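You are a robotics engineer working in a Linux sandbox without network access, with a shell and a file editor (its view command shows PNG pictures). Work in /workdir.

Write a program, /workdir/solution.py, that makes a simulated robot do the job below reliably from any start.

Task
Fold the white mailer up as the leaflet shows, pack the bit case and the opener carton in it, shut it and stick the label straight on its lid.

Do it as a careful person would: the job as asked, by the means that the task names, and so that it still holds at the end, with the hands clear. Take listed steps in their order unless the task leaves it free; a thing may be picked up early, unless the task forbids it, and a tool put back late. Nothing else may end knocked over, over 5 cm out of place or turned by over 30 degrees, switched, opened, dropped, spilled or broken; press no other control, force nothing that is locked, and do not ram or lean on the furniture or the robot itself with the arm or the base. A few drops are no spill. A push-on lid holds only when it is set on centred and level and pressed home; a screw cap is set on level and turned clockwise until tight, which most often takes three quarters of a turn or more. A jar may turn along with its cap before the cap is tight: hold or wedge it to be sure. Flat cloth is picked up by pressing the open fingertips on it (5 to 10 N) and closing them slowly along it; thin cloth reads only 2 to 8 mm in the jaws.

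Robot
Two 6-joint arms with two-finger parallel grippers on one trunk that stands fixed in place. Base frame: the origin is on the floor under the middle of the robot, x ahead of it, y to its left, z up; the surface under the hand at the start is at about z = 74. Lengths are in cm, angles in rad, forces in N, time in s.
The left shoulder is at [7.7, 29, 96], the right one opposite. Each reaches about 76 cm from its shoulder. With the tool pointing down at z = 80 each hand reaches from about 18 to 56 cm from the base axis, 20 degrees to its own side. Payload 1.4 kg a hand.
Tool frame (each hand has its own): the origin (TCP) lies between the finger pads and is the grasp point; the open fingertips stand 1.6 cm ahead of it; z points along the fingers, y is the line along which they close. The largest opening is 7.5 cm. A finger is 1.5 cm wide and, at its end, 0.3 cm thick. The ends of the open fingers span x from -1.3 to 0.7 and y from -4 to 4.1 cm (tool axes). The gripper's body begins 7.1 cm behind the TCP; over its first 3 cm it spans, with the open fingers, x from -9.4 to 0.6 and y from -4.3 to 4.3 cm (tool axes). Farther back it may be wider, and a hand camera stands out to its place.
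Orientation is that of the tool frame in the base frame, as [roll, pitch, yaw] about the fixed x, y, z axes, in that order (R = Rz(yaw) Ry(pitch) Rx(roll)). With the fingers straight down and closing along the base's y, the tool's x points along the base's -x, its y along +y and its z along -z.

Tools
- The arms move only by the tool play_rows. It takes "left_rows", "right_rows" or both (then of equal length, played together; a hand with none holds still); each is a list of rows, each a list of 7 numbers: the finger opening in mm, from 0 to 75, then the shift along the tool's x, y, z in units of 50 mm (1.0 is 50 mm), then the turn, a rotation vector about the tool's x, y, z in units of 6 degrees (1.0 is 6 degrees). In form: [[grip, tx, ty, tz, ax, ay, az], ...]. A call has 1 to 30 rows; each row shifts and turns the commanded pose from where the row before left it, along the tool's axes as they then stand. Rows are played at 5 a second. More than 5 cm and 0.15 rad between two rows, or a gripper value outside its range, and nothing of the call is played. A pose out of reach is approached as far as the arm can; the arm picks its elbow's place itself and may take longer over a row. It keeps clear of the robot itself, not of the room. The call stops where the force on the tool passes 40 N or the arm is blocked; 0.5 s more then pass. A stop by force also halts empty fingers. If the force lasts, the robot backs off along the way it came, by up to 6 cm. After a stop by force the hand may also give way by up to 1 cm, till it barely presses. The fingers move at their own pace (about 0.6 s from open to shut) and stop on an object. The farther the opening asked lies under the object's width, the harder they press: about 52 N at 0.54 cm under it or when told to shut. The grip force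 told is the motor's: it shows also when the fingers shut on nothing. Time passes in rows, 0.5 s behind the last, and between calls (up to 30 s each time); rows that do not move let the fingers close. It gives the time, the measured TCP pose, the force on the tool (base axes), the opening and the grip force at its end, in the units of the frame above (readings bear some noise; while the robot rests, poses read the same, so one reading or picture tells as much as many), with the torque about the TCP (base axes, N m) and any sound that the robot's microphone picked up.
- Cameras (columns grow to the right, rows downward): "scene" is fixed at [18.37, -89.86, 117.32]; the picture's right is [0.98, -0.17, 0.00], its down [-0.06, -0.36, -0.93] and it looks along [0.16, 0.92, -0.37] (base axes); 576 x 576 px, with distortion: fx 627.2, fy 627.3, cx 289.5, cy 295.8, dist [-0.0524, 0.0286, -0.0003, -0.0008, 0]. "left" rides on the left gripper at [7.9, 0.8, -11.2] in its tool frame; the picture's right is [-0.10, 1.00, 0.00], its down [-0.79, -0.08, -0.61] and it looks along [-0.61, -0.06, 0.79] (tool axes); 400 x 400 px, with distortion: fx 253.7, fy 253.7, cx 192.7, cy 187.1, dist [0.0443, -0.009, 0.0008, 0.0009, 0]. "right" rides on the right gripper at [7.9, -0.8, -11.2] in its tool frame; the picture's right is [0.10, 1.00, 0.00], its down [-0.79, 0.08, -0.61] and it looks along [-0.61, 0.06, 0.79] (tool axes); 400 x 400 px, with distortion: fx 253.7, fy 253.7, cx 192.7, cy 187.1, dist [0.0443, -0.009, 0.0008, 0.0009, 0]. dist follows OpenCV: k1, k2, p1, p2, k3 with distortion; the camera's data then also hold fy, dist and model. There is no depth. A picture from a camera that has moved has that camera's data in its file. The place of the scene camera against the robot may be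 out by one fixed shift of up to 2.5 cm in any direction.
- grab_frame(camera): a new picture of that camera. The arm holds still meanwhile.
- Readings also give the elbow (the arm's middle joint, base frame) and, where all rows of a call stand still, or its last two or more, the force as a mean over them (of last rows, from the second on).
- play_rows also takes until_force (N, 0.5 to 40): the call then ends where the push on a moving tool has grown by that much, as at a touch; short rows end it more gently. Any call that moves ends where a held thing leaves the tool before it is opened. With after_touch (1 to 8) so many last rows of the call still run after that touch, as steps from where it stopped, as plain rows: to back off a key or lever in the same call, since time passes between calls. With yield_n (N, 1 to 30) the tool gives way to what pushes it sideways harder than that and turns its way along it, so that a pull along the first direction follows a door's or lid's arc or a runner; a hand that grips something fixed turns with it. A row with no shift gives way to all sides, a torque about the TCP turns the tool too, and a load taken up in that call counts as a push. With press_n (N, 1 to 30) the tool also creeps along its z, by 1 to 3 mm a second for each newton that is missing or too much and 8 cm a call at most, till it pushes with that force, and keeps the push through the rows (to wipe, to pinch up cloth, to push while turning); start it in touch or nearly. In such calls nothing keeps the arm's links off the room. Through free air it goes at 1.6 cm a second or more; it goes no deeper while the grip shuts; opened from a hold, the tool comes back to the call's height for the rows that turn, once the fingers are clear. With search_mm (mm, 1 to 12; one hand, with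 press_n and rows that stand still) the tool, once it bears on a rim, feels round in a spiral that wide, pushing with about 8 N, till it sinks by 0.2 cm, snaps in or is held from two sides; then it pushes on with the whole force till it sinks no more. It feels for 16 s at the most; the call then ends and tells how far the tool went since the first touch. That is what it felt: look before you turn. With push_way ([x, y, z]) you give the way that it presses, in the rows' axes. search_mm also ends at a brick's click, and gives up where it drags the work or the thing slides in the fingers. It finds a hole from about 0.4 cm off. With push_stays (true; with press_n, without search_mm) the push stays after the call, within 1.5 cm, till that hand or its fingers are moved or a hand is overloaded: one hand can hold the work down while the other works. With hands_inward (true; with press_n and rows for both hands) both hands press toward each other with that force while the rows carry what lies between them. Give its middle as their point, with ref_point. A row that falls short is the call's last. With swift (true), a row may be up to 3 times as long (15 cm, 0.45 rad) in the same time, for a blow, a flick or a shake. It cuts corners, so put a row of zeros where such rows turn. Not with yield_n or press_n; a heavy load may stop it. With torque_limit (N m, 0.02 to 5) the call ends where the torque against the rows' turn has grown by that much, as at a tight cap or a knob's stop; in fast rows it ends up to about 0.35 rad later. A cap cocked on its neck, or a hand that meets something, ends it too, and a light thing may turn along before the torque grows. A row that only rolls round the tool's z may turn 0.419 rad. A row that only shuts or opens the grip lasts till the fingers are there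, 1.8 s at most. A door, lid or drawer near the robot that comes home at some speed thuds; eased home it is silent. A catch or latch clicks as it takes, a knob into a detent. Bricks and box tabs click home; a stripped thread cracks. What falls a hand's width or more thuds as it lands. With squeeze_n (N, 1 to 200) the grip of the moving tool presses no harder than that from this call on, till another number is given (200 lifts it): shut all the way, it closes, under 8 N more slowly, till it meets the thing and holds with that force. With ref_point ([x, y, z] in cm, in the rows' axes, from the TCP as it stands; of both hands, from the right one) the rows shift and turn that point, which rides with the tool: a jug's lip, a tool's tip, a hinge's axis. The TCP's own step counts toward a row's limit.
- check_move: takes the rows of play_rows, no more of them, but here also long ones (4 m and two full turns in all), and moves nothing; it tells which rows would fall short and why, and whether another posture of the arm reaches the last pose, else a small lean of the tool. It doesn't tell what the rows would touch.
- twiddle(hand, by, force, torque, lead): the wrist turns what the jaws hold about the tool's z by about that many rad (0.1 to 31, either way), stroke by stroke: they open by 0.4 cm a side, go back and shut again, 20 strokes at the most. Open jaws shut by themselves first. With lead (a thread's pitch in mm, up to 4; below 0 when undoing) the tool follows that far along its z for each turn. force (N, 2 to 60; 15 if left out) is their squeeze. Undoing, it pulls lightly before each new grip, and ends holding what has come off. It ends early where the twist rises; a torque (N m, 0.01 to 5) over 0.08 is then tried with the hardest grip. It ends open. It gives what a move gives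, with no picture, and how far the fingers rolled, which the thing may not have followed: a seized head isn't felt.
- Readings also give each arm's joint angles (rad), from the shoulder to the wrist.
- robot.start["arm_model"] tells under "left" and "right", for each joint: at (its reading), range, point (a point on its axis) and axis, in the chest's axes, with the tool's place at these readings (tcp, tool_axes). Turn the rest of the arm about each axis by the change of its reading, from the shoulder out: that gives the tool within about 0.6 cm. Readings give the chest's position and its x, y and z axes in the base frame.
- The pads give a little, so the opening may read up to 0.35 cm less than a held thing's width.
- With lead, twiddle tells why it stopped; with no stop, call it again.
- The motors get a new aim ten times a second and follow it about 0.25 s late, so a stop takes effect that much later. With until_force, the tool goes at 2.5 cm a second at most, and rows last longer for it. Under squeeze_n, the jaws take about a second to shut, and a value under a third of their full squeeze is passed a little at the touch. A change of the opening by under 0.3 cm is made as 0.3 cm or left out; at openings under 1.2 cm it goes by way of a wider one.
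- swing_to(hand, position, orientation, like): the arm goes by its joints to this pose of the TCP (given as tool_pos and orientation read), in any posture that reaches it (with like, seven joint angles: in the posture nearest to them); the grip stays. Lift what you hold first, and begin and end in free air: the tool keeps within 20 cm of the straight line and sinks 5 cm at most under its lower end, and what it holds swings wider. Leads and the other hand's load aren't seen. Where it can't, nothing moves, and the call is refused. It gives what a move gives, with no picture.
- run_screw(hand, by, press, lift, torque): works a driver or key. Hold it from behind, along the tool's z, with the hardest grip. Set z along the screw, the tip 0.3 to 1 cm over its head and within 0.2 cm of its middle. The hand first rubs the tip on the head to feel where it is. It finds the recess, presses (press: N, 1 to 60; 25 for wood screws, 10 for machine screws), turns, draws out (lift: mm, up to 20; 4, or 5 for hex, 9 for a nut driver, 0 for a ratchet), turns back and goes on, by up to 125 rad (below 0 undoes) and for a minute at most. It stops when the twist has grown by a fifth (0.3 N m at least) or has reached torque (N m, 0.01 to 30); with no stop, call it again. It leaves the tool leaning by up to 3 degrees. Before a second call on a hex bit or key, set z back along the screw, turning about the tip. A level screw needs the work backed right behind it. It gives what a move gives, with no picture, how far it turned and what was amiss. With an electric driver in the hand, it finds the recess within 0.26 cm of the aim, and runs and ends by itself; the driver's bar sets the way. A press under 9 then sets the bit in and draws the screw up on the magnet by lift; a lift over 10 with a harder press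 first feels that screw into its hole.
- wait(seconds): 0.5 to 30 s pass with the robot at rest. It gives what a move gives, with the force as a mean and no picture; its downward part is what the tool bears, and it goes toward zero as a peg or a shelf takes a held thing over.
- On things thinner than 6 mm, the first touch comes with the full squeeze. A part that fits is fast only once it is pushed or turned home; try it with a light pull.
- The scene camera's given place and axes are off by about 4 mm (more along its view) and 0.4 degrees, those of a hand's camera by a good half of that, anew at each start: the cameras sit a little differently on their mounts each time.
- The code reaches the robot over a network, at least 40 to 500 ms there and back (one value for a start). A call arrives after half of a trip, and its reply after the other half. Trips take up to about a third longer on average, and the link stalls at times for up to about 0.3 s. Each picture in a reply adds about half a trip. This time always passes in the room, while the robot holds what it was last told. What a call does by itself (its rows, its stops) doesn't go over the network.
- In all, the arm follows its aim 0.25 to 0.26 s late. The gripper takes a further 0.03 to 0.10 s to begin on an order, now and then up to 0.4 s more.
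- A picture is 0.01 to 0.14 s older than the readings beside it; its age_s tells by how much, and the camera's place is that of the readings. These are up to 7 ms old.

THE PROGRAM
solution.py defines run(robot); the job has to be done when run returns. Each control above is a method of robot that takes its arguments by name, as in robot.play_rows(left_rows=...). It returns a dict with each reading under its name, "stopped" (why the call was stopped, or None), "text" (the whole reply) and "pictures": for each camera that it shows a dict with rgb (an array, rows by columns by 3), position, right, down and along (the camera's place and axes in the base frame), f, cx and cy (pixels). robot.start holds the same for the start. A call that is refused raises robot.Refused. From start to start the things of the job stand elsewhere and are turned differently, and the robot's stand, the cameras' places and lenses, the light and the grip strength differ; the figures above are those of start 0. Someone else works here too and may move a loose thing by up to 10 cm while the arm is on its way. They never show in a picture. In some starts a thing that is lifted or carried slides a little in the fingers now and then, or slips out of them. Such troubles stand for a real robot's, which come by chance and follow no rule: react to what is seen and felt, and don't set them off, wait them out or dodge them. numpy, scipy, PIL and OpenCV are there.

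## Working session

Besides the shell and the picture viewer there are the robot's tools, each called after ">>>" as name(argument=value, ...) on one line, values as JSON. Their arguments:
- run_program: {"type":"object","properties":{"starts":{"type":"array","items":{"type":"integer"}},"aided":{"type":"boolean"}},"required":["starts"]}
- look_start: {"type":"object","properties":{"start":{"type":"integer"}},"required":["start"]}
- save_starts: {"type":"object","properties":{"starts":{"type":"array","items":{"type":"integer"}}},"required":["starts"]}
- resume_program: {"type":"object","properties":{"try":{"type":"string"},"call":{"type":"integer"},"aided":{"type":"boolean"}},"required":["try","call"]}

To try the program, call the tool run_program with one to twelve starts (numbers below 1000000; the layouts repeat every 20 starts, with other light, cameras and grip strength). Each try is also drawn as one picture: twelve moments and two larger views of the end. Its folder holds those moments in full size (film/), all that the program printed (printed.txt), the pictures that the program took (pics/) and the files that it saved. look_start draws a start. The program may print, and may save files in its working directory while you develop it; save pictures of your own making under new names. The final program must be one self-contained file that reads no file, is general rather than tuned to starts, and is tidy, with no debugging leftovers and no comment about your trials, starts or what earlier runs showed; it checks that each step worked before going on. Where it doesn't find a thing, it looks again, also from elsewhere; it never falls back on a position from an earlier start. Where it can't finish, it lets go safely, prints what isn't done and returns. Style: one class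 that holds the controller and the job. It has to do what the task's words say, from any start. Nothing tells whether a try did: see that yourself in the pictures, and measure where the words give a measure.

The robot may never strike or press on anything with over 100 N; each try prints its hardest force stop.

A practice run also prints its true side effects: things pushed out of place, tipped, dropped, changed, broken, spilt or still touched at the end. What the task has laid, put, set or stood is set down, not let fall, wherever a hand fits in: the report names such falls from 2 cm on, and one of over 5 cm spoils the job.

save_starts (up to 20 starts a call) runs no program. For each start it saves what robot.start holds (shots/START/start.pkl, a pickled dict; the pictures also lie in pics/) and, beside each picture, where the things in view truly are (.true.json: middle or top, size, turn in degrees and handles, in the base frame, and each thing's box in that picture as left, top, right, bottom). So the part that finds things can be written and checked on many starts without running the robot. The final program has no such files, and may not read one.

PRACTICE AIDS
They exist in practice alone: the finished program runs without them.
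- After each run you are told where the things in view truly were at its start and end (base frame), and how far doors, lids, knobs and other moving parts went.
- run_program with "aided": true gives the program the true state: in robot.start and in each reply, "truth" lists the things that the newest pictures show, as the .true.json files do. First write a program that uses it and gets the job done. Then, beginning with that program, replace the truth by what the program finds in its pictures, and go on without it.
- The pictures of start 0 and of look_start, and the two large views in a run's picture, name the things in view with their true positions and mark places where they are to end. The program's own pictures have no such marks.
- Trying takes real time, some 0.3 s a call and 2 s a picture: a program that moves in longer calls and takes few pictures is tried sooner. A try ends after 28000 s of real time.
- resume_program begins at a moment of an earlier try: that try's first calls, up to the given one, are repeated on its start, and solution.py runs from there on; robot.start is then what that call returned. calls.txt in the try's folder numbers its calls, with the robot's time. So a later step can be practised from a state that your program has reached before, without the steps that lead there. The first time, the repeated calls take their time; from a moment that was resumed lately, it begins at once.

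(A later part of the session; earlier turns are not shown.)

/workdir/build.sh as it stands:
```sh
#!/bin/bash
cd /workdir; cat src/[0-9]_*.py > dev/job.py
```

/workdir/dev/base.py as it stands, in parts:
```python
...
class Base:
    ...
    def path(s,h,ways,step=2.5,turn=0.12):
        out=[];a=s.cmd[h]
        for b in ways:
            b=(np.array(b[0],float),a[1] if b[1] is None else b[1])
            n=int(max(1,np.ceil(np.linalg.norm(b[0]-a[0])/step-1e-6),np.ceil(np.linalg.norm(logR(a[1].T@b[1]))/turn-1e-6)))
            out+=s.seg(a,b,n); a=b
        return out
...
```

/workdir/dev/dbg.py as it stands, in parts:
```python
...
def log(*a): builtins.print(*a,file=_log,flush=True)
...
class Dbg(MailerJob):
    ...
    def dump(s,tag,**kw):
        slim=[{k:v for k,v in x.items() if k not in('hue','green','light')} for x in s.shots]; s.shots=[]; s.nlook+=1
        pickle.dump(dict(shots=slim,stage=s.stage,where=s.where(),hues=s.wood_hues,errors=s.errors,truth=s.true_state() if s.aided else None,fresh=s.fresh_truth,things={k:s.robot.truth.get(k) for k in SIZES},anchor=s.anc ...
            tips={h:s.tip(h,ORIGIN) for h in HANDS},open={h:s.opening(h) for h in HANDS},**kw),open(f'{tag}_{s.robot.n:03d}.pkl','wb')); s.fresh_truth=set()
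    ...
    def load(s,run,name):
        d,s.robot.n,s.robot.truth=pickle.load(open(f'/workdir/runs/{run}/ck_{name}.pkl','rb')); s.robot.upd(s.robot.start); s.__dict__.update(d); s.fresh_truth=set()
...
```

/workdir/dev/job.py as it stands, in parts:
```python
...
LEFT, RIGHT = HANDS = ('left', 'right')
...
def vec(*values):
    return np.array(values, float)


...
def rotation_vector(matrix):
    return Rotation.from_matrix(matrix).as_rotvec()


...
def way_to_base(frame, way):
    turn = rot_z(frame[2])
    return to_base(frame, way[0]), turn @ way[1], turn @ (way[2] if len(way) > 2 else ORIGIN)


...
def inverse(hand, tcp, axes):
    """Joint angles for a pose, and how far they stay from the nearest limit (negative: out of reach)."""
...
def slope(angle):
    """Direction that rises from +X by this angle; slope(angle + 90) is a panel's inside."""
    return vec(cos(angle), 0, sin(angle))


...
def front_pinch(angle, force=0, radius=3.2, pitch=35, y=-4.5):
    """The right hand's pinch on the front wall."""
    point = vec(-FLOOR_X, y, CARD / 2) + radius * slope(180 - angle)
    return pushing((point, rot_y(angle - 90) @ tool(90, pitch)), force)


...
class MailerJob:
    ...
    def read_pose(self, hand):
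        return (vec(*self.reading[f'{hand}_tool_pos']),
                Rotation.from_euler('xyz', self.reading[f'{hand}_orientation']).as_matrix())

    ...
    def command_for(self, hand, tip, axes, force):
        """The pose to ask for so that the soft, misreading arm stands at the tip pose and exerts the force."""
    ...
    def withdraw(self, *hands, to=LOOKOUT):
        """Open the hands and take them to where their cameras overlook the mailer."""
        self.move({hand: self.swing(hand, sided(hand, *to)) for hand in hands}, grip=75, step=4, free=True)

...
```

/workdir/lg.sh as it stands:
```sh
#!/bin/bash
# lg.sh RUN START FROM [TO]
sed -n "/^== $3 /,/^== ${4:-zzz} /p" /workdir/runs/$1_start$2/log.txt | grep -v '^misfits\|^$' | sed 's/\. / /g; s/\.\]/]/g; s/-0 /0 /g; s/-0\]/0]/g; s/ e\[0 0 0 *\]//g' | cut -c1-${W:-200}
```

```bash
cd /workdir && cat src/1_geometry.py; cat dev/dbg.py
```

```text
"""Fold a roll-end mailer, pack it, shut it and label it, with two arms.

Lengths are in cm and angles in degrees; joint angles and rotation vectors are in rad.
A frame is (x, y, yaw) on the table top. The box frame lies under the middle of the mailer's floor,
with X towards the lid and Y to the left.
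A way is a fingertip pose: (position, tool axes) or (position, tool axes, force to exert).
"""
import contextlib
import itertools

import cv2
import numpy as np
from scipy.ndimage import map_coordinates
from scipy.optimize import least_squares
from scipy.spatial.transform import Rotation

LEFT, RIGHT = HANDS = ('left', 'right')
SIDE = {LEFT: 1, RIGHT: -1}
OTHER = {LEFT: RIGHT, RIGHT: LEFT}
TABLE = 74.0
ORIGIN = np.zeros(3)
EX, EY, EZ = np.eye(3)


# ---------------------------------------------------------------- rotations and frames

def vec(*values):
    return np.array(values, float)


def sin(angle):
    return np.sin(np.radians(angle))


def cos(angle):
    return np.cos(np.radians(angle))


def rotation(vector):
    return cv2.Rodrigues(np.array(vector, float))[0]


def rotation_vector(matrix):
    return Rotation.from_matrix(matrix).as_rotvec()


def rot_x(angle):
    return rotation(EX * np.radians(angle))


def rot_y(angle):
    return rotation(EY * np.radians(angle))


def rot_z(angle):
    return rotation(EZ * np.radians(angle))


def wrap(angle, period=360):
    return (angle + period / 2) % period - period / 2


def to_base(frame, points):
    return np.asarray(points, float) @ rot_z(frame[2]).T + (frame[0], frame[1], TABLE)


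def to_frame(frame, points):
    return (np.asarray(points, float) - (frame[0], frame[1], TABLE)) @ rot_z(frame[2])


def way_to_base(frame, way):
    turn = rot_z(frame[2])
    return to_base(frame, way[0]), turn @ way[1], turn @ (way[2] if len(way) > 2 else ORIGIN)


def blend(a, b, part):
    """The pose, with its force if it has one, that lies the given part of the way from a to b."""
    axes = a[1] @ rotation(part * rotation_vector(a[1].T @ b[1]))
    return (a[0] + part * (b[0] - a[0]), axes, *(f + part * (g - f) for f, g in zip(a[2:], b[2:])))


def gap(a, b):
    """Distance and turn (rad) between two poses."""
    return np.linalg.norm(b[0] - a[0]), np.linalg.norm(rotation_vector(a[1].T @ b[1]))


# ---------------------------------------------------------------- the arms

DOWN = np.diag([-1.0, 1.0, -1.0])
TIP = vec(0, 0, 1.6)
WRIST_TO_TCP = vec(4.405, 0, 16.63)
JOINT_RANGE = np.array([[-2.583, 3.019], [-1.536, 2.059], [0.035, 3.054],
                        [-1.536, 1.536], [0.035, 3.107], [-2.059, 2.059]])
JOINT_STIFFNESS = vec(200, 300, 250, 30, 15, 15)    # N m / rad
LINK_MASS = vec(1.4, 1.0, 0.45, 0.4, 0.6)           # kg
JOINT_SAG = vec(0, 0.0007, 0.0006, 0.009, 0.014, 0.002)     # rad / N m, unseen by the motors
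# The shift by which an arm makes up for the zero errors of its three wrist joints: fixed part, then per rad.
WRIST_TRIM = np.array([[0.5, 23, -4.6, -0.6], [-0.4, 0.6, -13.2, 4], [0.1, -3.4, 1.1, 0.6]])
# Spread of an arm's errors: joint zeros, camera shift and turn, sag per N m, base shift and turn.
ERROR_SPREAD = np.r_[np.radians([0.5, 0.5, 0.5, 3.5, 2, 2.5]), [0.2] * 3, [0.003] * 3,
                     [0.0005] * 3, [0.004] * 3, [0.35] * 3, [0.006] * 3]


def shoulder(hand):
    return vec(6, 30 * SIDE[hand], 96)


def forward(hand, q):
    """TCP, tool axes, and a point and the direction of each joint's axis."""
    side = SIDE[hand]
    swing = rotation(-side * q[0] * EZ)
    upper = swing @ rotation(q[1] * EY)
    lower = swing @ rotation((q[1] + q[2] - np.pi / 2) * EY)
    link = swing @ rotation((q[1] + q[2] + q[3] - np.pi) * EY)
    wrist = link @ rotation(side * (q[4] - np.pi / 2) * EX)
    axes = wrist @ rotation(side * q[5] * EZ) @ DOWN
    points = np.cumsum([shoulder(hand), 2 * swing[:, 0], 26.4 * upper[:, 2], lower @ (24.5, 0, 6),
                        -7.4 * link[:, 2], ORIGIN], axis=0)
    directions = np.array([-side * EZ, *[swing[:, 1]] * 3, side * link[:, 0], side * wrist[:, 2]])
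    return points[5] + axes @ WRIST_TO_TCP, axes, points, directions


def inverse(hand, tcp, axes):
    """Joint angles for a pose, and how far they stay from the nearest limit (negative: out of reach)."""
    side = SIDE[hand]
    wrist = tcp - axes @ WRIST_TO_TCP - shoulder(hand)
    swing = np.arctan2(wrist[1], wrist[0])
    m = rotation(-swing * EZ) @ axes @ DOWN
    pitch = np.arctan2(m[0, 2], m[2, 2])
    out = np.hypot(wrist[0], wrist[1]) - 2 + 7.4 * np.sin(pitch)
    up = wrist[2] + 7.4 * np.cos(pitch)
    upper, lower = 26.4, np.hypot(24.5, 6)
    stretch = (out ** 2 + up ** 2 - upper ** 2 - lower ** 2) / (2 * upper * lower)
    bend = np.arccos(np.clip(stretch, -1, 1))
    lift = np.arctan2(out, up) - np.arctan2(lower * np.sin(bend), upper + lower * np.cos(bend))
    elbow = bend - np.arctan2(24.5, 6) + np.pi / 2
    q = vec(-side * swing, lift, elbow, pitch - lift - elbow + np.pi,
            np.pi / 2 - side * np.arcsin(np.clip(m[1, 2], -1, 1)), side * np.arctan2(m[1, 0], m[1, 1]))
    slack = min((q - JOINT_RANGE[:, 0]).min(), (JOINT_RANGE[:, 1] - q).min(), bend - 0.25 - max(stretch - 1, 0))
    return q, slack


def trunk_gap(tcp, axes):
    """How far the hand's camera and wrist stay from the robot's own foot."""
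    points = tcp + np.array([(7.9, 0, -11.2), (-4.4, 0, -16.6), (-4.4, 0, -21)]) @ axes.T
    return np.maximum(points[:, 0] - 16, points[:, 2] - 86.5).min() - 3


def gravity_torques(hand, q):
    _, axes, points, directions = forward(hand, q)
    centres = np.vstack([(points[1:4] + points[2:5]) / 2, points[4] + [axes @ (0, 0, 2), axes @ (0.5, 0, 9)]])
    levers = np.cross(centres[None] - points[:, None], -0.0981 * EZ)
    carried = np.arange(1, 6)[None] >= np.arange(6)[:, None]
    return (np.einsum('jlk,jk->jl', levers, directions) * carried) @ LINK_MASS


def true_pose(hand, q, torques, errors):
    """Where the TCP really is at these joint readings."""
    tcp, axes, points, _ = forward(hand, q + errors[:6] + (JOINT_SAG + errors[12:18]) * torques)
    trim = WRIST_TRIM @ np.r_[1, errors[3:6]] * (1, SIDE[hand], 1)
    stretch = (points[3] - points[1]) / 51.7
    tcp = tcp - stretch * 0.027 * trim[0] ** 2 / max(1 - stretch @ stretch, 0.05)    # the trim fails at full reach
    pivot, lean = vec(35, 0, TABLE), rotation(errors[21:24] + (0.0065 * SIDE[hand], -0.017, 0))
    return lean @ (tcp - pivot) + pivot + trim + errors[18:21], lean @ axes


# ---------------------------------------------------------------- the mailer

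CARD = 0.26
FLOOR_X, WALL, LID = 5.4, 6.32, 10.43
LID_TOP = WALL + CARD / 2
SIZES = {'bit case': vec(10, 4.8, 1.9), 'opener carton': vec(12.8, 4.2, 1.8), 'label': vec(8, 5.8, 0)}
LEVELS = {'bit case': CARD, 'opener carton': CARD + SIZES['bit case'][2]}    # the carton lies on the case
LABEL_HEIGHT = 7.5
LABEL_PLACE = vec(0, -1.75, LID_TOP)


def mailer_panels():
    """For each panel of the flat blank: its parent, a point and the direction of its crease, its outline."""
    def whole(half):
        return np.array(half + [(x, -y) for x, y in half[::-1]])

    panels = {
        'floor': (None, None, None, whole([(-5.4, 9.33), (5.4, 9.33)])),
        'front': ('floor', vec(-5.4, 0, 0), EY, whole([(-11.6, 9), (-5.4, 9)])),
        'back': ('floor', vec(5.4, 0, 0), -EY, whole([(5.4, 9), (11.72, 9)])),
        'lid': ('back', vec(11.72, 0, 0), -EY, whole([(11.72, 8.15), (22.15, 8.15)])),
        'tuck': ('lid', vec(22.15, 0, 0), -EY,
                 whole([(22.15, 7.75), (25.6, 7.75), (26.7, 7.45), (27.55, 6.6), (27.85, 5.5)]))}
    flaps = {
        'front ear': ('front', [(-11.45, 9), (-11.35, 11.3), (-9.95, 13.75), (-6.1, 13.75), (-5.75, 13.4),
                                (-5.75, 9)]),
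        'back ear': ('back', [(5.75, 9), (5.75, 13.4), (6.1, 13.75), (9.95, 13.75), (11.4, 11.4), (11.55, 9)]),
        'wing': ('lid', [(12.05, 8.15), (12.05, 9), (12.35, 9.9), (13.1, 11), (14.4, 12.2), (16.5, 13.5),
                         (19.6, 13.5), (21.55, 8.15)]),
        'outer': ('floor', [(-5.55, 9.33), (-5.55, 15.65), (5.55, 15.65), (5.55, 9.33)]),
        'top': ('{} outer', [(-5.2, 15.65), (-5.2, 16.32), (5.2, 16.32), (5.2, 15.65)]),
        'inner': ('{} top', [(-5.2, 16.32), (-4.85, 22.25), (4.85, 22.25), (5.2, 16.32)])}
    for hand, side in SIDE.items():
        for name, (parent, outline) in flaps.items():
            panels[f'{hand} {name}'] = (parent.format(hand), vec(0, side * outline[0][1], 0), side * EX,
                                        np.array(outline)[::side] * (1, side))
    return panels


PANELS = mailer_panels()


def panel_poses(folds):
    """For each panel, the turn and shift that take it from the flat blank to the given folds."""
    poses = {'floor': (np.eye(3), ORIGIN)}
    for name, (parent, point, direction, _) in PANELS.items():
        if parent:
            turn, shift = poses[parent]
            fold, crease = rotation(direction * np.radians(folds.get(name, 0))), point + EZ * CARD / 2
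            poses[name] = turn @ fold, turn @ (crease - fold @ crease) + shift
    return poses


# ---------------------------------------------------------------- ways round the mailer

def tool(yaw=0, pitch=0, roll=0):
    """Fingers down, then rolled towards +y, pitched towards +x and turned about the vertical."""
    return rot_z(yaw) @ rot_y(-pitch) @ rot_x(roll) @ DOWN


def sided(hand, point, yaw=0, pitch=0, roll=0):
    """A way that is given for the left hand, mirrored if it is for the right."""
    side = SIDE[hand]
    return vec(*point) * (1, side, 1), tool(side * yaw, pitch, side * roll)


def shifted(way, x=0, y=0, z=0):
    return (way[0] + vec(x, y, z), *way[1:])


def pushing(way, force):
    return way[0], way[1], -force * EZ


def by_finger(way, finger, grip):
    """The way that puts the inner face of one finger (+1 or -1 along the tool's y) at this way's point."""
    return (way[0] - way[1][:, 1] * finger * grip / 20, *way[1:])


def slope(angle):
    """Direction that rises from +X by this angle; slope(angle + 90) is a panel's inside."""
    return vec(cos(angle), 0, sin(angle))


def lid_crease(back):
    return vec(FLOOR_X, 0, CARD / 2) + WALL * slope(back)


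def wing_reach(wing):
    """The y to which a fingertip on the table fits under the left wing, when that stands at this angle."""
    return 8.15 + max(0.55 / np.tan(np.radians(max(wing, 14))), 1)


def lid_lift(angle, grip=75, wing=None):
    """The left hand's lower finger under the lid, or its wing if given; the lid rises in line with the back wall."""
    radius, y, pitch, tilt = (np.interp(angle, [0, 15, 30, 45, 60, 75], values) for values in (
        [11.6, 11.5, 11.5, 11.8, 12.3, 12.5], [7, 7, 7, 6.8, 6.6, 6.5],
        [112, 105, 92, 78, 60, 45], [-22, -18, -14, -10, -4, 0]))
    if wing is not None:
        radius, y, tilt = 11.6, wing_reach(wing), -22
    point = vec(FLOOR_X, y, CARD / 2) + radius * slope(angle)
    return by_finger((point, rot_y(90 - angle) @ tool(-90, pitch) @ rot_x(tilt)), 1, grip)


def lid_pinch(back, lid, force=0):
    """The left hand's pinch on the lid; both angles are taken from the table."""
    return pushing((lid_crease(back) + 6.2 * slope(lid) + 6.5 * EY, rot_y(90 - lid) @ tool(-90, 45)), force)


def back_push(angle, force=0, off=0.5):
    """The right fingertips on the outside of the back wall."""
    point = vec(FLOOR_X, -2.5, CARD / 2) + 5.2 * slope(angle) - off * slope(angle + 90)
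    return point, tool(90, 22, 12) if off < 2 else tool(80, 30, 10), force * vec(-0.25, 0, -0.97)


def front_push(angle, force=0, radius=5.0):
    """The right fingertips on the outside of the front wall."""
    point = vec(-FLOOR_X, -5.5, CARD / 2) + radius * slope(180 - angle) + 0.5 * slope(270 - angle)
    axes = tool(90, np.interp(angle, [25, 110], [25, 32]), np.interp(angle, [25, 80, 150], [-36, -20, -10]))
    return point, axes, force * vec(0.28, 0, -0.96)


def front_pinch(angle, force=0, radius=3.2, pitch=35, y=-4.5):
    """The right hand's pinch on the front wall."""
    point = vec(-FLOOR_X, y, CARD / 2) + radius * slope(180 - angle)
    return pushing((point, rot_y(angle - 90) @ tool(90, pitch)), force)


def side_pinch(hand, z=3.0, force=0, y=9.0, roll=0):
    """A pinch from above on the hand's own double side wall."""
    return pushing((vec(-1, SIDE[hand] * y, z), rot_x(SIDE[hand] * roll) @ tool(0, 33)), force)


def ear_point(hand, wall, angle, upright):
    """A point just outside the end of an ear of the 'front' or 'back' wall."""
    ear = f'{hand} {wall} ear'
    turn, shift = panel_poses({wall: upright, ear: angle})[ear]
    return turn @ (7.4 if wall == 'back' else -7.4, SIDE[hand] * 12.6, -0.6) + shift


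def flap_push(hand, y, z, roll, pitch=0, grip=0):
    """The finger farther from the box under or against the long side flap."""
    side = SIDE[hand]
    return by_finger((vec(-1, side * y, z), rot_x(side * roll) @ tool(0, pitch)), side, grip)


def palm_press(hand, z, force=0):
    """The fingers slant down on both sides of the side wall, so that the palm between them meets its top."""
    return pushing((vec(3, SIDE[hand] * 9, z), tool(0, 44)), force)


def astride(hand, inner, outer):
    """The way and the grip that put the fingertips at these (y, z) on both sides of a side wall."""
    span, middle = np.subtract(outer, inner), np.add(inner, outer) / 2
    roll = np.degrees(np.arctan2(span[1], span[0]))
    return side_pinch(hand, middle[1], y=middle[0], roll=roll), 10 * np.hypot(*span)


def tuck_pinch(back, lid, tuck, radius=2.2, y=-3.5):
    """The right hand's pinch on the tuck flap."""
    point = lid_crease(back) + LID * slope(lid) + radius * slope(lid + tuck) + y * EY
    return point, rot_y(90 - lid - tuck) @ tool(90, 46)


def wing_pinch(hand, back, lid, wing, depth=1.8, aside=0, along=5.3):
    """A pinch on the hand's own lid wing."""
    side = SIDE[hand]
    point = lid_crease(back) + along * slope(lid) + depth * sin(wing) * slope(lid + 90)
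    point[1] = side * (8.15 + aside + depth * cos(wing))
    return point, rot_y(-lid) @ rot_x(side * (wing - 90)) @ tool(0, -3)


def wing_clamp(hand, back, lid, y, over, grip=None):
    """The way and the grip with one finger behind the lid and one on its wing, `over` above the lid."""
    side, skew = SIDE[hand], np.interp(lid, [80, 115], [12, 0])
    if grip is None:
        grip = 10 * ((8.15 - y) * sin(skew) + (over + 0.2) * cos(skew))
    finger = lid_crease(back) + 4.8 * slope(lid) + over * slope(lid + 90) + side * y * EY
    across = cos(skew) * slope(lid + 90) - side * sin(skew) * EY
    return (finger - grip / 20 * across, rot_y(90 - lid) @ rot_z(side * skew) @ tool(-90 * side, 73)), grip


def lid_push(back, lid, force=0, off=0.6):
    """The left fingertips on the outside of the lid."""
    point = lid_crease(back) + 8 * slope(lid) - off * slope(lid + 90) + 1.2 * EY
    return pushing((point, tool(-90, 45)), force)


def tuck_push(back, lid, tuck, radius=3.8):
    """The right fingertips on the outside of the tuck flap."""
    angle = lid + tuck
    off = np.interp(angle, [180, 250], [0.6, 0.45])
    point = lid_crease(back) + LID * slope(lid) + radius * slope(angle) - off * slope(angle + 90) - 1.2 * EY
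    return point, rot_y(-np.interp(angle, [190, 240], [0, 15])) @ tool(90, 45)


def lid_touch(hand, x, y=0, z=0, force=0):
    """The fingertips on the shut lid, this far from the middle of the label's place."""
    return pushing((LABEL_PLACE + (x, y, z + 0.4), tool(-90 * SIDE[hand], 46)), force)


def label_axes(droop, skew):
    """Fingers along +X, closing up and down, then turned by skew and pointed down by droop."""
    return rot_y(droop) @ rot_z(skew) @ np.array([EY, EZ, EX]).T


def label_way(droop, hold, height):
    """The way, this high over the lid, that puts the label's far end in its place; hold is the grip's frame on it."""
    end = SIZES['label'][0] / 2
    x = end - np.sqrt((end - hold[0]) ** 2 - min(height, (end - hold[0]) * sin(droop)) ** 2)
    return LABEL_PLACE + (x, hold[1], height), label_axes(droop, hold[2])


"""development harness: logging, checkpoints, truth for look()"""
import sys,os,re,pickle,inspect,builtins,traceback,time,copy
sys.path.insert(0,'/workdir/dev')
import job
from job import *
np.set_printoptions(suppress=True,precision=1,linewidth=220)
NAME={'front':'front wall','back':'back wall','lid':'lid','tuck':'tuck flap'}
for h in HANDS: NAME.update({f'{h} {a}':f'{h} {b}' for a,b in (('front ear','front ear'),('back ear','back ear'),('wing','lid wing'),('outer','outer wall'),('top','wall top'),('inner','inner wall'))})
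SHORT={k:k.replace('left ','L').replace('right ','R').replace('front ear','fe').replace('back ear','be') for k in NAME}
KEYS='prepare clear square back front left right tuck case carton wings shut peel label'.split()
PLUMB={'expect','look','dump','carry','find','survey','shoot_past_fingers','move','go','both','fly','press','set_grip','pinch','withdraw','play','g','<lambda>','log_call','clamp','wait','shoot','<dictcomp>','<listcomp>'}
_log=open('log.txt','w')
def log(*a): builtins.print(*a,file=_log,flush=True)
class Count:
    def __init__(s,r): s._r=r; s.n=0; s.start=r.start; s.Refused=r.Refused; s.truth={}; s.fresh=set(); s.upd(r.start); s.clock=0
    def upd(s,r):
        s.clock=r.get('clock',0) or getattr(s,'clock',0); s.fresh=set()
        for t in r.get('truth') or []: k=t['name'].replace('white mailer ',''); s.truth[k]=t; s.fresh.add(k)
    def __getattr__(s,k):
        f=getattr(s._r,k)
        def g(**kw):
            s.n+=1; r=f(**kw); s.upd(r); return r
        return g
def true_frame(T):
    m=T['white mailer']; yaw=wrap(m['yaw']+90,180); est=[(yaw,1/0.3)]
    return vec(*m['centre'][:2],yaw)
class Dbg(MailerJob):
    use_truth=True
    def __init__(s,robot):
        super().__init__(Count(robot)); s.anchor=None; s.trace=[]; s.stage=''; s.nlook=0; s.shots=[]; s.last={}
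    @property
    def aided(s): return bool(s.robot.truth)
    def true_box(s):
        T=s.robot.truth; f=true_frame(T); ys=[f[2]]; w=[1.]
        for k in ('front wall','back wall','left outer wall','right outer wall'):
            if k in s.robot.fresh:
                a=T[k]['axis']; ys.append(f[2]+wrap(np.degrees(np.arctan2(a[1],a[0]))-f[2],90)); w.append(1.)
        f[2]=np.average(ys,weights=w); return f
    def mine(s,f):
        if s.anchor is None: return f
        t,m=s.anchor; return vec(*to_base(m,to_frame(t,(f[0],f[1],TABLE)))[:2],f[2]+m[2]-t[2])
    def true_state(s):
        T=s.robot.truth; st={k:T[v]['now'] for k,v in NAME.items() if v in T}; st.update(zip(('x','y','yaw'),s.mine(s.true_box()))); return st
    def where(s):
        for f in inspect.stack(0)[1:]:
            if f.function not in PLUMB and f.function!='where': return f'{f.function}:{f.lineno}'
    def report(s):
        if not s.aided: return ''
        st=s.true_state(); b=frame_of(st); out=[f"{SHORT[k]}{'' if NAME[k] in s.robot.fresh else '?'} {st[k]:.0f}" for k in NAME if k in st and abs(st[k]-s.last.get(k,0))>1.5]
        for k in NAME:
            if k in st and abs(st[k]-s.last.get(k,0))>1.5: s.last[k]=st[k]
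        d=np.r_[to_frame(s.box,(b[0],b[1],TABLE))[:2],b[2]-s.box[2]]; tilt=s.robot.truth['white mailer']['tilt']
        for k in ITEMS:
            if k in s.robot.fresh and s.anchor is not None and s.stage in('case','carton','wings','shut'):
                v=s.robot.truth[k]; p=np.r_[to_frame(b,to_base(s.anchor[1],to_frame(s.anchor[0],v['centre']))),wrap(v['yaw']+s.anchor[1][2]-s.anchor[0][2]-b[2]-90,180)]
                if abs(p[1])<6 and np.abs((p-s.last.get(k,99))*(1,1,1,.1)).max()>0.25: out.append(f'{k[0]}{p}'); s.last[k]=p
        if np.abs((d-s.last.get('box',ORIGIN))*(1,1,0.2)).max()>0.15 or tilt: out.append(f'box{d}'+(f't{tilt}' if tilt else '')); s.last['box']=d
        return '| '+' '.join(out) if out else ''
    def log_call(s,hands,stop=None):
        r=s.reading; t=f"{s.robot.n} [{r['clock']:.0f}] {s.where()}"
        for h in hands:
            p,R=s.tip(h); a=s.aim(h); t+=f" {h[0].upper()}{p} e{p-a[0]} F{(rot_z(-s.box[2])@r[h+'_contact_force']).round().astype(int)} o{r[h+'_opening']}"
        odd=[l[:130] for l in r['text'].split('\n') if not l.startswith(('left_','right_','chest','clock','stops so far','truth')) and 'joints allow' not in l and 'changed by as much' not in l and l.strip()]
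        log(re.sub(r'\[ +','[',re.sub(r'  +',' ',t)),s.report(),*(['!!',stop] if stop else []),*odd)
        s.trace.append(dict(n=s.robot.n,stage=s.stage,where=s.where(),box=s.box.copy(),tips={h:s.tip(h,ORIGIN) for h in HANDS},open={h:s.opening(h) for h in HANDS},state=s.true_state() if s.aided else None,
            things={k:s.robot.truth[k] for k in SIZES if k in s.robot.fresh},reading={k:v for k,v in r.items() if k not in('pictures','truth','text')}))
    def play(s,path,**o):
        stop=super().play(path,**o); s.log_call(list(path[0]),stop); return stop
    def wait(s,t): super().wait(t); s.log_call([])
    def shoot(s,c):
        shot=super().shoot(c); s.shots.append(shot); s.fresh_truth=getattr(s,'fresh_truth',set())|s.robot.fresh; return shot
    def dump(s,tag,**kw):
        slim=[{k:v for k,v in x.items() if k not in('hue','green','light')} for x in s.shots]; s.shots=[]; s.nlook+=1
        pickle.dump(dict(shots=slim,stage=s.stage,where=s.where(),hues=s.wood_hues,errors=s.errors,truth=s.true_state() if s.aided else None,fresh=s.fresh_truth,things={k:s.robot.truth.get(k) for k in SIZES},anchor=s.anchor,
            tips={h:s.tip(h,ORIGIN) for h in HANDS},open={h:s.opening(h) for h in HANDS},**kw),open(f'{tag}_{s.robot.n:03d}.pkl','wb')); s.fresh_truth=set()
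    def survey(s,stations):
        s.shots=[]; cal=job.calibrate
        def spy(*a):
            out=cal(*a); log('misfits',[m['camera'][0] for m,*_ in a[0]],out[2]); return out
        job.calibrate=spy
        try: super().survey(stations)
        finally: job.calibrate=cal; s.dump('survey',box=s.box.copy())
        if s.aided: s.anchor=(s.true_box(),s.box.copy()); log('anchor',s.anchor)
        for h in HANDS: log(h,np.degrees(s.errors[h][:6]),s.errors[h][6:]/ERROR_SPREAD[6:])
    def find(s,hand,name,near=None):
        s.shots=[]
        try:
            f=super().find(hand,name,near)
            if s.aided and name in s.robot.truth:
                t=s.robot.truth[name]; g=s.mine(vec(*t['centre'][:2],t['yaw']+90*(name=='label'))); log('found',name,f,'error',(f-g)[:2].round(2).tolist(),round(wrap(f[2]-g[2],180),1),'pictures',len(s.shots))
            return f
        finally: s.dump('find',name=name)
    def look(s,doubts=None):
        s.shots=[]; prior=dict(s.folds,x=s.box[0],y=s.box[1],yaw=s.box[2]); fe,mo=job.fit_edges,job.match_outline; q=[]
        def spy(*a):
            out=fe(*a); q.append(f'{(np.abs(out[2])<0.7).sum()}/{len(out[2])}'); return out
        def spy2(*a):
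            out=mo(*a); q.append(f'w{out[1]:.2f}'); return out
        job.fit_edges,job.match_outline=spy,spy2
        try: super().look(doubts)
        finally:
            job.fit_edges,job.match_outline=fe,mo; s.dump('look',prior=prior,doubts=doubts,result=dict(s.folds,x=s.box[0],y=s.box[1],yaw=s.box[2]))
            t=f"{s.robot.n} LOOK {s.where()} {s.box} "+' '.join(f'{SHORT[k]}{v:.0f}' for k,v in s.folds.items() if k in SHORT and abs(v-prior[k])>2.5)+' '+' '.join(q)+(f' off{s.carton_offset:.1f}' if getattr(s,'carton_offset',0) else '')
            if s.aided:
                st=s.true_state(); t+=f' ERR {s.box-frame_of(st)} '+' '.join(f'{SHORT[k]}{s.folds[k]-st[k]:+.0f}' for k in NAME if k in st and abs(s.folds[k]-st[k])>3.5)
            log(re.sub(r'\[ +','[',re.sub(r'  +',' ',t)))
    def attempt(s,name,*actions):
        def wrapped(a):
            def f():
                try: a()
                except (RuntimeError,s.robot.Refused) as e:
                    log('!!!! FAIL',name,e,[f'{x.name}:{x.lineno}' for x in traceback.extract_tb(e.__traceback__)[1:] if x.name not in PLUMB]); pickle.dump(s.trace,open('trace.pkl','wb'))
                    s.shots=[]; s.shoot('scene'); s.dump('fail'); raise
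            return f
        return super().attempt(name,*map(wrapped,actions))
    def steps(s): return [x for x,k in zip(super().steps(),KEYS) if k in s.todo]
    def complete(s,name,*a):
        s.stage=KEYS[[x[0] for x in MailerJob.steps(s)].index(name)]; s.save(s.stage); return super().complete(name,*a)
    def measure_hold(s,hold):
        s.shots=[]; out=super().measure_hold(hold); n=len(s.shots); s.dump('hold'); t=s.robot.truth.get('label'); p,R=s.tip(RIGHT,ORIGIN); F=R@label_axes(0,hold[2]).T
        log('HOLD',hold,out,'pictures',n,*(['true skew',round(np.degrees(np.arctan2(F[1,0],F[0,0]))+hold[2]-(t['yaw']+90),1),t['centre'],t['tilt'],p] if t else [])); return out
    def stick_label(s):
        try: super().stick_label()
        finally:
            s.dump('done')
            if s.aided: t=s.robot.truth['label']; b=s.true_box(); log('LABEL',to_frame(b,t['centre']),round(wrap(t['yaw']+90-b[2],180),1),t['tilt'])
    def look_flat(s):
        super().look_flat(); s.shots=[]; log('FLAT',s.box,s.report())
    def save(s,name):
        d={k:v for k,v in s.__dict__.items() if k not in('robot','trace','shots','reading')}
        pickle.dump((d,s.robot.n,s.robot.truth),open(f'ck_{name}.pkl','wb')); pickle.dump(s.trace,open('trace.pkl','wb')); log('==',name,'call',s.robot.n)
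    def load(s,run,name):
        d,s.robot.n,s.robot.truth=pickle.load(open(f'/workdir/runs/{run}/ck_{name}.pkl','rb')); s.robot.upd(s.robot.start); s.__dict__.update(d); s.fresh_truth=set()
def run_stages(robot,resume=None,upto='label',cls=Dbg,begin=None,**attrs):
    j=cls(robot); first=0
    if resume: j.load(*resume); first=KEYS.index(begin or resume[1])
    j.__dict__.update(attrs); j.todo=KEYS[first:KEYS.index(upto)+1]
    try: j.run(); j.save('end')
    except Exception as e:
        log(traceback.format_exc()[-900:]); print('CRASH',j.stage,repr(e)); pickle.dump(j.trace,open('trace.pkl','wb'))

class Watch(Dbg):
    """keeps the truth fresh with scene pictures in the named methods"""
    watch=('swing_lid',)
    def play(s,path,**o):
        stop=MailerJob.play(s,path,**o)
        if s.where().split(':')[0] in s.watch: r=s.reading; s.robot.grab_frame(camera='scene'); s.reading=r
        s.log_call(list(path[0]),stop); return stop
```

```bash
cd /workdir && cat tmp/body.py; ./lg.sh 124 43 front | cut -c1-260 | head -40; grep -h "check_move" -r dev/*.py tmp/*.py | head
```

```text
import sys; sys.path.insert(0,'/workdir/dev')
import pickle,glob,re,numpy as np
from job import *
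np.set_printoptions(suppress=True,precision=1,linewidth=220)
for d in sorted(glob.glob('/workdir/runs/12[0134]_start*')):
    try: tr=pickle.load(open(d+'/trace.pkl','rb'))
    except Exception: continue
    log=open(d+'/log.txt').read().split('\n')
    body={int(l.split()[0]) for l in log if "robot's body" in l and l[0].isdigit()}
    first=True
    for t in tr:
        r=t['reading']; w=t['where']
        sc=w.startswith('raise_front_wall') and first
        if sc or (t['n'] in body and not (t['n']-1 in body)):
            if sc: first=False
            h='right'
            tcp=vec(*r[h+'_tool_pos']); ax=Rotation.from_euler('xyz',r[h+'_orientation']).as_matrix()
            pts=tcp+np.array([(7.9,0,-11.2),(-4.4,0,-16.6),(-4.4,0,-21)])@ax.T
            q=inverse(h,tcp,ax)[0]; P=forward(h,q)[2]
            print(d[-11:],t['n'],w[:16],'BODY' if t['n'] in body else '    ',t['box'],'gap %.1f'%trunk_gap(tcp,ax),pts[0],pts[1],pts[2],P[3],np.degrees(q).round())
== front call 127
128 [198] take_lid:1327 L[7 6.6 12.3] e[0 0.1 0 ] F[-7 -1 -1] o4.99 | box[-0.1  0.2 0 ]
129 [200] take_lid:1328 L[7 6.6 12.2] e[0 0.1 0 ] F[3 0 2] o0.23 | lid -24 Lwing 6 box[-0.3  0.2 -0.5]
130 [203] raise_front_wall:1398 R[-9.8 -5.4 6.4] F[0 0 3] o7.5  !! out of reach right hand out of reach, approached as far as the arm can: row 12 (row 12: the arm would meet the robot's body; short by
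131 [204] raise_front_wall:1398 R[-9.8 -5.4 6.4] F[0 0 2] o7.5  !! out of reach right hand out of reach, approached as far as the arm can: row 1 (row 1: the arm would meet the robot's body; short by 3
132 [205] raise_front_wall:1399 L[7 6.5 18.7] e[0 0 -0.4] F[-1 0 -3] o0.21 | back 81 lid -26 box[ 0.2  0.1 -0.4]t15
133 [206] raise_front_wall:1400 R[-9.9 -5.4 6.2] F[-1 -2 2] o7.5 | box[ 0.2  0.1 -0.4]t15 !! out of reach right hand out of reach, approached as far as the arm can: row 1 (row 1: the arm would meet th
!!!! FAIL fold the front wall a move was stopped (out of reach) ['fold_front_wall:1416', 'raise_front_wall:1400']
135 [208] back_out:1026 L[7 6.5 18.6] e[0 0 -0.1] F[3 -2 1] o0.21 | box[ 0.2  0.1 -0.3]t15
136 [209] back_out:1028 L[7 6.5 18.6] e[0 0 -0.1] F[1 0 0] o2.71 | back 91 lid -24 Lwing 12 box[-1.7  0.4  5.5]
137 [210] back_out:1031 L[8.1 10.5 22.2] F[0 0 -2] o2.71  !! out of reach left hand out of reach, approached as far as the arm can: row 3 (row 3: joint 4 at its end (1 is at the shoulder); short by 1.
138 [211] back_out:1031 L[8.2 10.6 22.4] F[-3 0 -2] o2.71  !! out of reach left hand out of reach, approached as far as the arm can: row 1 (row 1: joint 4 at its end (1 is at the shoulder); short by 1
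139 [212] back_out:1031 L[8.3 10.7 22.4] F[5 -1 0] o2.71  !! out of reach left hand out of reach, approached as far as the arm can: row 1 (row 1: joint 4 at its end (1 is at the shoulder); short by 1.
140 [213] back_out:1026 R[-9.8 -5.5 6.2] e[0 -0.1 0 ] F[1 1 -1] o7.5 
141 [214] back_out:1031 R[-14.2 -8.5 15 ] e[0 -0.1 0 ] F[1 0 -2] o7.5 
142 [217] review:1891 L[-1 20.9 15.1] e[0 -0.1 0.1] F[3 0 0] o7.47 R[-0.8 -21.1 15 ] e[0.2 -0.1 0 ] F[-4 0 -1] o7.5 
145 LOOK review:1892 [37.8 3.9 16.2] back91 lid-23 w0.02 445/515 ERR [0 0 0] 
146 [221] take_lid:1326 L[7.1 17.7 14.6] e[0 0.2 0.2] F[-5 -1 0] o7.47 | box[0  0 0]
147 [223] take_lid:1327 L[7 6.4 12.6] e[-0.1 -0.1 0.2] F[-2 0 1] o7.47 
148 [224] take_lid:1328 L[7 6.4 12.6] e[-0.1 -0.1 0.2] F[1 -1 1] o0.23 | back 94 lid -22 Lwing 5
149 [228] raise_front_wall:1398 R[-9.9 -5.7 6.9] F[0 -1 3] o7.5  !! out of reach right hand out of reach, approached as far as the arm can: row 12 (row 12: the arm would meet the robot's body; short b
150 [229] raise_front_wall:1398 R[-9.9 -5.7 6.8] F[0 0 2] o7.5  !! out of reach right hand out of reach, approached as far as the arm can: row 1 (row 1: the arm would meet the robot's body; short by 1
151 [230] raise_front_wall:1398 R[-9.9 -5.7 6.8] F[1 0 2] o7.5  !! out of reach right hand out of reach, approached as far as the arm can: row 1 (row 1: the arm would meet the robot's body; short by 3
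152 [231] raise_front_wall:1399 L[7.1 6.4 19.1] e[0 -0.1 -0.1] F[-1 0 -3] o0.23 | back 81 lid -25 box[ 0.9  0.2 -0.9]t17
153 [232] raise_front_wall:1400 R[-9.9 -5.7 6.8] F[1 -1 2] o7.5 | box[ 0.9  0.2 -0.7]t18 !! out of reach right hand out of reach, approached as far as the arm can: row 1 (row 1: the arm would meet the
!!!! FAIL fold the front wall a move was stopped (out of reach) ['fold_front_wall:1416', 'raise_front_wall:1400']
155 [233] back_out:1026 L[7.1 6.4 19.1] F[2 0 0] o0.23 | box[ 0.9  0.2 -0.7]t18
156 [235] back_out:1028 L[7.1 6.4 19.1] F[-1 1 -2] o2.71 | back 93 lid -24 Lwing 12 box[-1.1  0.8  6.8]
157 [236] back_out:1031 L[8.6 11.5 23.8] e[0.1 0.1 0 ] F[-4 -2 -2] o2.71 
158 [237] back_out:1026 R[-9.9 -5.6 6.9] e[0 0.1 0.1] F[0 -1 -2] o7.5 
159 [239] back_out:1031 R[-13.9 -8.8 15 ] e[0.1 0 0 ] F[-1 -1 -2] o7.5 
160 [241] review:1891 L[-1.1 20.8 15 ] e[-0.1 -0.2 0 ] F[3 1 0] o7.5 R[-0.9 -21.1 15.4] e[0.1 -0.1 0.4] F[-5 2 -2] o7.5 
163 LOOK review:1892 [36.6 4.3 23.2] w0.02 463/524 ERR [0.1 0 0.2] 
164 [244] take_lid:1326 L[6.8 17.7 14.4] e[0.2 0.2 0 ] F[-4 -1 0] o7.5 | box[0   0.1 -0.2]
165 [247] take_lid:1327 L[6.5 6.5 12.6] e[-0.2 0 0.2] F[-3 2 -1] o7.5 
166 [248] take_lid:1328 L[6.6 6.5 12.5] e[-0.1 0 0.1] F[-5 2 -1] o0.23 | back 96 lid -22 Lwing 5 box[-0.1  0.2 -1.4]
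167 [251] raise_front_wall:1398 R[-9.8 -5.6 6.9] F[0 -1 3] o7.5  !! out of reach right hand out of reach, approached as far as the arm can: row 12 (row 12: the arm would meet the robot's body; short b
168 [252] raise_front_wall:1398 R[-9.8 -5.6 6.9] F[1 0 2] o7.5  !! out of reach right hand out of reach, approached as far as the arm can: row 1 (row 1: the arm would meet the robot's body; short by 1
169 [253] raise_front_wall:1398 R[-9.8 -5.6 6.9] F[1 0 2] o7.5  !! out of reach right hand out of reach, approached as far as the arm can: row 1 (row 1: the arm would meet the robot's body; short by 3
170 [255] raise_front_wall:1399 L[6.6 6.5 19.1] e[-0.1 0 -0.2] F[0 0 -2] o0.23 | back 81 lid -25 box[ 0.5  0.3 -1.4]t18
```

```bash
cd /workdir && cat > dev/probe_body.py <<'E'
from dbg import *
def run_probe(robot):
    j=Dbg(robot); j.load('124_start43','front')
    j.withdraw(RIGHT)
    out=[]
    def check(hand,ways,frame):
        last=j.read_pose(hand); rows=[]; poses=[]
        for w in ways:
            now=j.command_for(hand,*way_to_base(frame,w)); poses.append(now)
            shift,turn=(now[0]-last[0])@last[1],rotation_vector(last[1].T@now[1])
            rows.append(np.r_[75,shift/5,np.degrees(turn)/6].tolist()); last=now
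        r=robot.check_move(**{hand+'_rows':rows})
        return r['text'],poses
    n=0
    for x in (38,39,40,41):
      for yaw in (0,5,10,15):
        line=f'x {x} yaw {yaw}: '
        for pitch in (18,22,26,30,34,38):
          for y in (-5,):
            fr=vec(x,3,yaw)
            ax=front_pinch(44,0,3.3,pitch=pitch,y=y)[1]
            sc=lambda x,z:(vec(x,y,z)+3.75*slope(46),ax)
            t,poses=check(RIGHT,[(vec(-9,-9,12),front_pinch(70,0,3.3,pitch=pitch,y=y)[1]),sc(-12.4,6),sc(-12.4,3),sc(-12.4,0.9),sc(-9.3,0.9)],fr)
            if n<3 or n%40==0: log(t)
            n+=1
            out.append((fr,pitch,y,t,poses))
    pickle.dump(out,open('probe.pkl','wb'))
E
cat > solution.py <<'E'
import sys; sys.path.insert(0,'/workdir/dev')
from probe_body import run_probe
def run(robot): run_probe(robot)
E
./build.sh
```

```text
(no output)
```

>>> resume_program(try="124_start43", call=127, aided=true)

```text
start 43: the program ran to its end; ended at 219 s after 97 calls; force stops 0; side effects: swap box flap is still touched; picture: runs/125_start43/film.png
truly, at the start (base frame, cm): white mailer middle [36.9, -8.0, 74.1], turned -98.0 degrees; bit case middle [37.9, 34.3, 74.9], turned -5.0 degrees; white mailer inside top [37.3, -8.1, 74.3], turned -98.0 degrees; opener carton middle [52.6, 39.3, 74.9], turned 30.0 degrees; label middle [49.9, -32.7, 81.5], turned -69.0 degrees; white mailer front wall middle [28.5, -6.9, 74.1], turned to 0.0 degrees (shut 90.0, open 0.0); white mailer right front ear middle [27.1, -18.2, 74.1], turned to -0.0 degrees (shut 90.0, open 0.0); white mailer left inner wall middle [39.5, 11.2, 74.1], turned to 0.0 degrees (shut 90.0, open 0.0); white mailer left front ear middle [30.1, 4.4, 74.1], turned to -0.0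 degrees (shut 90.0, open 0.0); white mailer left wall top middle [39.0, 7.8, 74.1], turned to 0.0 degrees (shut 90.0, open 0.0); white mailer right outer wall middle [35.3, -20.4, 74.1], turned to -0.0 degrees (shut 90.0, open 0.0); white mailer left outer wall middle [38.5, 4.4, 74.1], turned to -0.0 degrees (shut 90.0, open 0.0); white mailer right wall top middle [34.8, -23.9, 74.1], turned to 0.0 degrees (shut 90.0, open 0.0); white mailer back wall middle [45.4, -9.1, 74.1], turned to -0.0 degrees (shut 90.0, open 0.0); white mailer right inner wall middle [34.4, -27.3, 74.1], turned to 0.0 degrees (shut 90.0, open 0.0); white mailer right back ear middle [43.7, -20.4, 74.1], turned to 0.0 degrees (shut 90.0, open 0.0)
truly, at the end (base frame, cm): white mailer middle [39.5, 4.2, 74.1], turned -80.0 degrees; bit case middle [37.9, 34.3, 74.9], turned -5.0 degrees; white mailer inside top [39.9, 4.3, 74.3], turned -80.0 degrees; opener carton middle [52.6, 39.3, 74.9], turned 30.0 degrees; label middle [49.9, -32.7, 81.5], turned -69.0 degrees; white mailer left lid wing middle [44.4, 15.8, 85.4], turned to 11.6 degrees (shut 90.0, open 0.0); white mailer lid middle [46.6, 5.5, 85.2], turned to -28.9 degrees (shut 90.0, open 0.0); white mailer tuck flap middle [50.0, 6.1, 92.4], turned to 0.0 degrees (shut 90.0, open 0.0); white mailer left back ear middle [44.2, 16.1, 77.2], turned to -39.7 degrees (shut 90.0, open 0.0); white mailer back wall middle [44.6, 5.2, 77.3], turned to 93.4 degrees (shut 90.0, open 0.0); white mailer right lid wing middle [48.5, -4.8, 85.2], turned to 0.0 degrees (shut 90.0, open 0.0); white mailer left outer wall middle [37.3, 16.5, 74.2], turned to 0.1 degrees (shut 90.0, open 0.0); white mailer right inner wall middle [42.9, -14.9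, 74.2], turned to -0.0 degrees (shut 90.0, open 0.0); white mailer left wall top middle [36.7, 20.0, 74.2], turned to 0.1 degrees (shut 90.0, open 0.0); white mailer right wall top middle [42.3, -11.5, 74.2], turned to 0.1 degrees (shut 90.0, open 0.0); white mailer left inner wall middle [36.0, 23.3, 74.2], turned to -0.0 degrees (shut 90.0, open 0.0)
truly, parts that move: white mailer front wall turns from 90 (shut) to 0 (open) degrees: 0 at the start, -0.7 to 0.1 on the way, 0.1 at the end; white mailer right front ear turns from 90 (shut) to 0 (open) degrees: -0 at the start, -0 to 1 on the way, 1 at the end; white mailer left inner wall turns from 90 (shut) to 0 (open) degrees: 0 at the start, 0 to 0 on the way, -0 at the end; white mailer left front ear turns from 90 (shut) to 0 (open) degrees: -0 at the start, -0 to 1.4 on the way, 1.3 at the end; white mailer left wall top turns from 90 (shut) to 0 (open) degrees: 0 at the start, 0 to 0.1 on the way, 0.1 at the end; white mailer right outer wall turns from 90 (shut) to 0 (open) degrees: -0 at the start, -0 to 0.8 on the way, 0.1 at the end; white mailer left outer wall turns from 90 (shut) to 0 (open) degrees: -0 at the start, -0 to 1.3 on the way, 0.1 at the end; white mailer right wall top turns from 90 (shut) to 0 (open) degrees: 0 at the start, 0 to 0.1 on the way, 0.1 at the end
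```

```bash
cd /workdir && cut -c1-600 runs/125_start43/log.txt | head -12; cd tmp && python3 - <<'E'
import sys; sys.path.insert(0,'/workdir/dev')
import pickle,re
from job import *
np.set_printoptions(suppress=True,precision=1,linewidth=220)
out=pickle.load(open('/workdir/runs/125_start43/probe.pkl','rb'))
cur=None
for fr,pitch,y,t,poses in out:
    if cur!=tuple(fr): print(); print(fr,end=' '); cur=tuple(fr)
    m=re.findall(r'row (\d+): ([^;)]*)',t)
    print(f'p{pitch}:',''.join(a+('B' if 'body' in b else 'J' if 'joint' in b else '?') for a,b in m) or 'ok',f'(q3 {np.degrees(inverse(RIGHT,*poses[2])[0][2]):.0f} sl{inverse(RIGHT,*poses[3])[1]:.2f})',end=' | ')
E
```

```text
128 [199] run_probe:4 R[-1.2 -20.9 15. ] e[-0.2 0.1 -0. ] F[4 0 0] o7.5 | box[-0.1  0.2 -0.1]
right hand would fall short: row 2, 3, 4, 5 (row 2: the arm would meet the robot's body; short by 0.4 cm and 0.035 rad; another posture of the arm reaches the last pose)
right hand would fall short: row 2, 3, 4, 5 (row 2: the arm would meet the robot's body; short by 0.3 cm and 0.017 rad; another posture of the arm reaches the last pose)
right hand would fall short: row 2, 3, 4, 5 (row 2: the arm would meet the robot's body; short by 0.3 cm and 0.017 rad; another posture of the arm reaches the last pose)
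right hand would fall short: row 3, 4 (row 3: the arm would meet the robot's body; short by 1.3 cm and 0.0 rad; another posture of the arm reaches the last pose)
every row is in reach

[38.  3.  0.] p18: 2B (q3 146 sl0.50) | p22: 2B (q3 150 sl0.43) | p26: 2B (q3 154 sl0.36) | p30: 3B (q3 157 sl0.30) | p34: 3B (q3 161 sl0.25) | p38: 3B (q3 164 sl0.20) | 
[38.  3.  5.] p18: 3B (q3 151 sl0.41) | p22: 3B (q3 155 sl0.35) | p26: 3B (q3 158 sl0.29) | p30: 3B (q3 161 sl0.24) | p34: 3B (q3 164 sl0.19) | p38: 3B (q3 167 sl0.15) | 
[38.  3. 10.] p18: 3B (q3 155 sl0.33) | p22: 3B (q3 159 sl0.28) | p26: 3B (q3 162 sl0.23) | p30: 3B (q3 164 sl0.18) | p34: 3B (q3 167 sl0.15) | p38: 3B (q3 169 sl0.12) | 
[38.  3. 15.] p18: 3B (q3 159 sl0.27) | p22: 3B (q3 162 sl0.22) | p26: 3B (q3 164 sl0.18) | p30: 3B (q3 166 sl0.15) | p34: 3B (q3 168 sl0.12) | p38: 3B (q3 169 sl0.11) | 
[39.  3.  0.] p18: 3B (q3 145 sl0.51) | p22: 3B (q3 149 sl0.44) | p26: 3B (q3 153 sl0.37) | p30: 3B (q3 157 sl0.32) | p34: 3B (q3 160 sl0.26) | p38: 3B (q3 163 sl0.22) | 
[39.  3.  5.] p18: 3B (q3 150 sl0.42) | p22: 3B (q3 154 sl0.36) | p26: 3B (q3 157 sl0.30) | p30: 3B (q3 161 sl0.25) | p34: 3B (q3 163 sl0.21) | p38: 3B (q3 166 sl0.17) | 
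[39.  3. 10.] p18: 3B (q3 155 sl0.35) | p22: 3B (q3 158 sl0.29) | p26: 3B (q3 161 sl0.24) | p30: 3B (q3 163 sl0.20) | p34: 3B (q3 165 sl0.17) | p38: 3B (q3 167 sl0.14) | 
[39.  3. 15.] p18: 3B (q3 158 sl0.28) | p22: 3B (q3 161 sl0.24) | p26: 3B (q3 163 sl0.20) | p30: 3B (q3 165 sl0.17) | p34: 3B (q3 167 sl0.15) | p38: ok (q3 168 sl0.13) | 
[40.  3.  0.] p18: ok (q3 145 sl0.52) | p22: ok (q3 149 sl0.45) | p26: 3B (q3 153 sl0.39) | p30: 3B (q3 156 sl0.33) | p34: 3B (q3 159 sl0.28) | p38: 3B (q3 162 sl0.23) | 
[40.  3.  5.] p18: ok (q3 150 sl0.43) | p22: ok (q3 153 sl0.37) | p26: 4B (q3 157 sl0.32) | p30: 3B (q3 160 sl0.27) | p34: 3B (q3 162 sl0.23) | p38: 3B (q3 164 sl0.19) | 
[40.  3. 10.] p18: ok (q3 154 sl0.36) | p22: ok (q3 157 sl0.31) | p26: ok (q3 160 sl0.26) | p30: ok (q3 162 sl0.22) | p34: ok (q3 164 sl0.19) | p38: ok (q3 166 sl0.17) | 
[40.  3. 15.] p18: ok (q3 157 sl0.30) | p22: ok (q3 160 sl0.26) | p26: ok (q3 162 sl0.22) | p30: ok (q3 164 sl0.20) | p34: ok (q3 165 sl0.17) | p38: ok (q3 166 sl0.16) | 
[41.  3.  0.] p18: ok (q3 144 sl0.53) | p22: ok (q3 148 sl0.46) | p26: ok (q3 152 sl0.40) | p30: ok (q3 155 sl0.34) | p34: ok (q3 158 sl0.30) | p38: ok (q3 161 sl0.25) | 
[41.  3.  5.] p18: ok (q3 149 sl0.45) | p22: ok (q3 153 sl0.39) | p26: ok (q3 156 sl0.33) | p30: ok (q3 158 sl0.29) | p34: ok (q3 161 sl0.25) | p38: ok (q3 163 sl0.21) | 
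[41.  3. 10.] p18: ok (q3 153 sl0.38) | p22: ok (q3 156 sl0.33) | p26: ok (q3 159 sl0.28) | p30: ok (q3 161 sl0.25) | p34: ok (q3 163 sl0.22) | p38: ok (q3 164 sl0.19) | 
[41.  3. 15.] p18: ok (q3 156 sl0.32) | p22: ok (q3 159 sl0.28) | p26: ok (q3 161 sl0.25) | p30: ok (q3 162 sl0.22) | p34: ok (q3 164 sl0.20) | p38: ok (q3 164 sl0.19) | 
```

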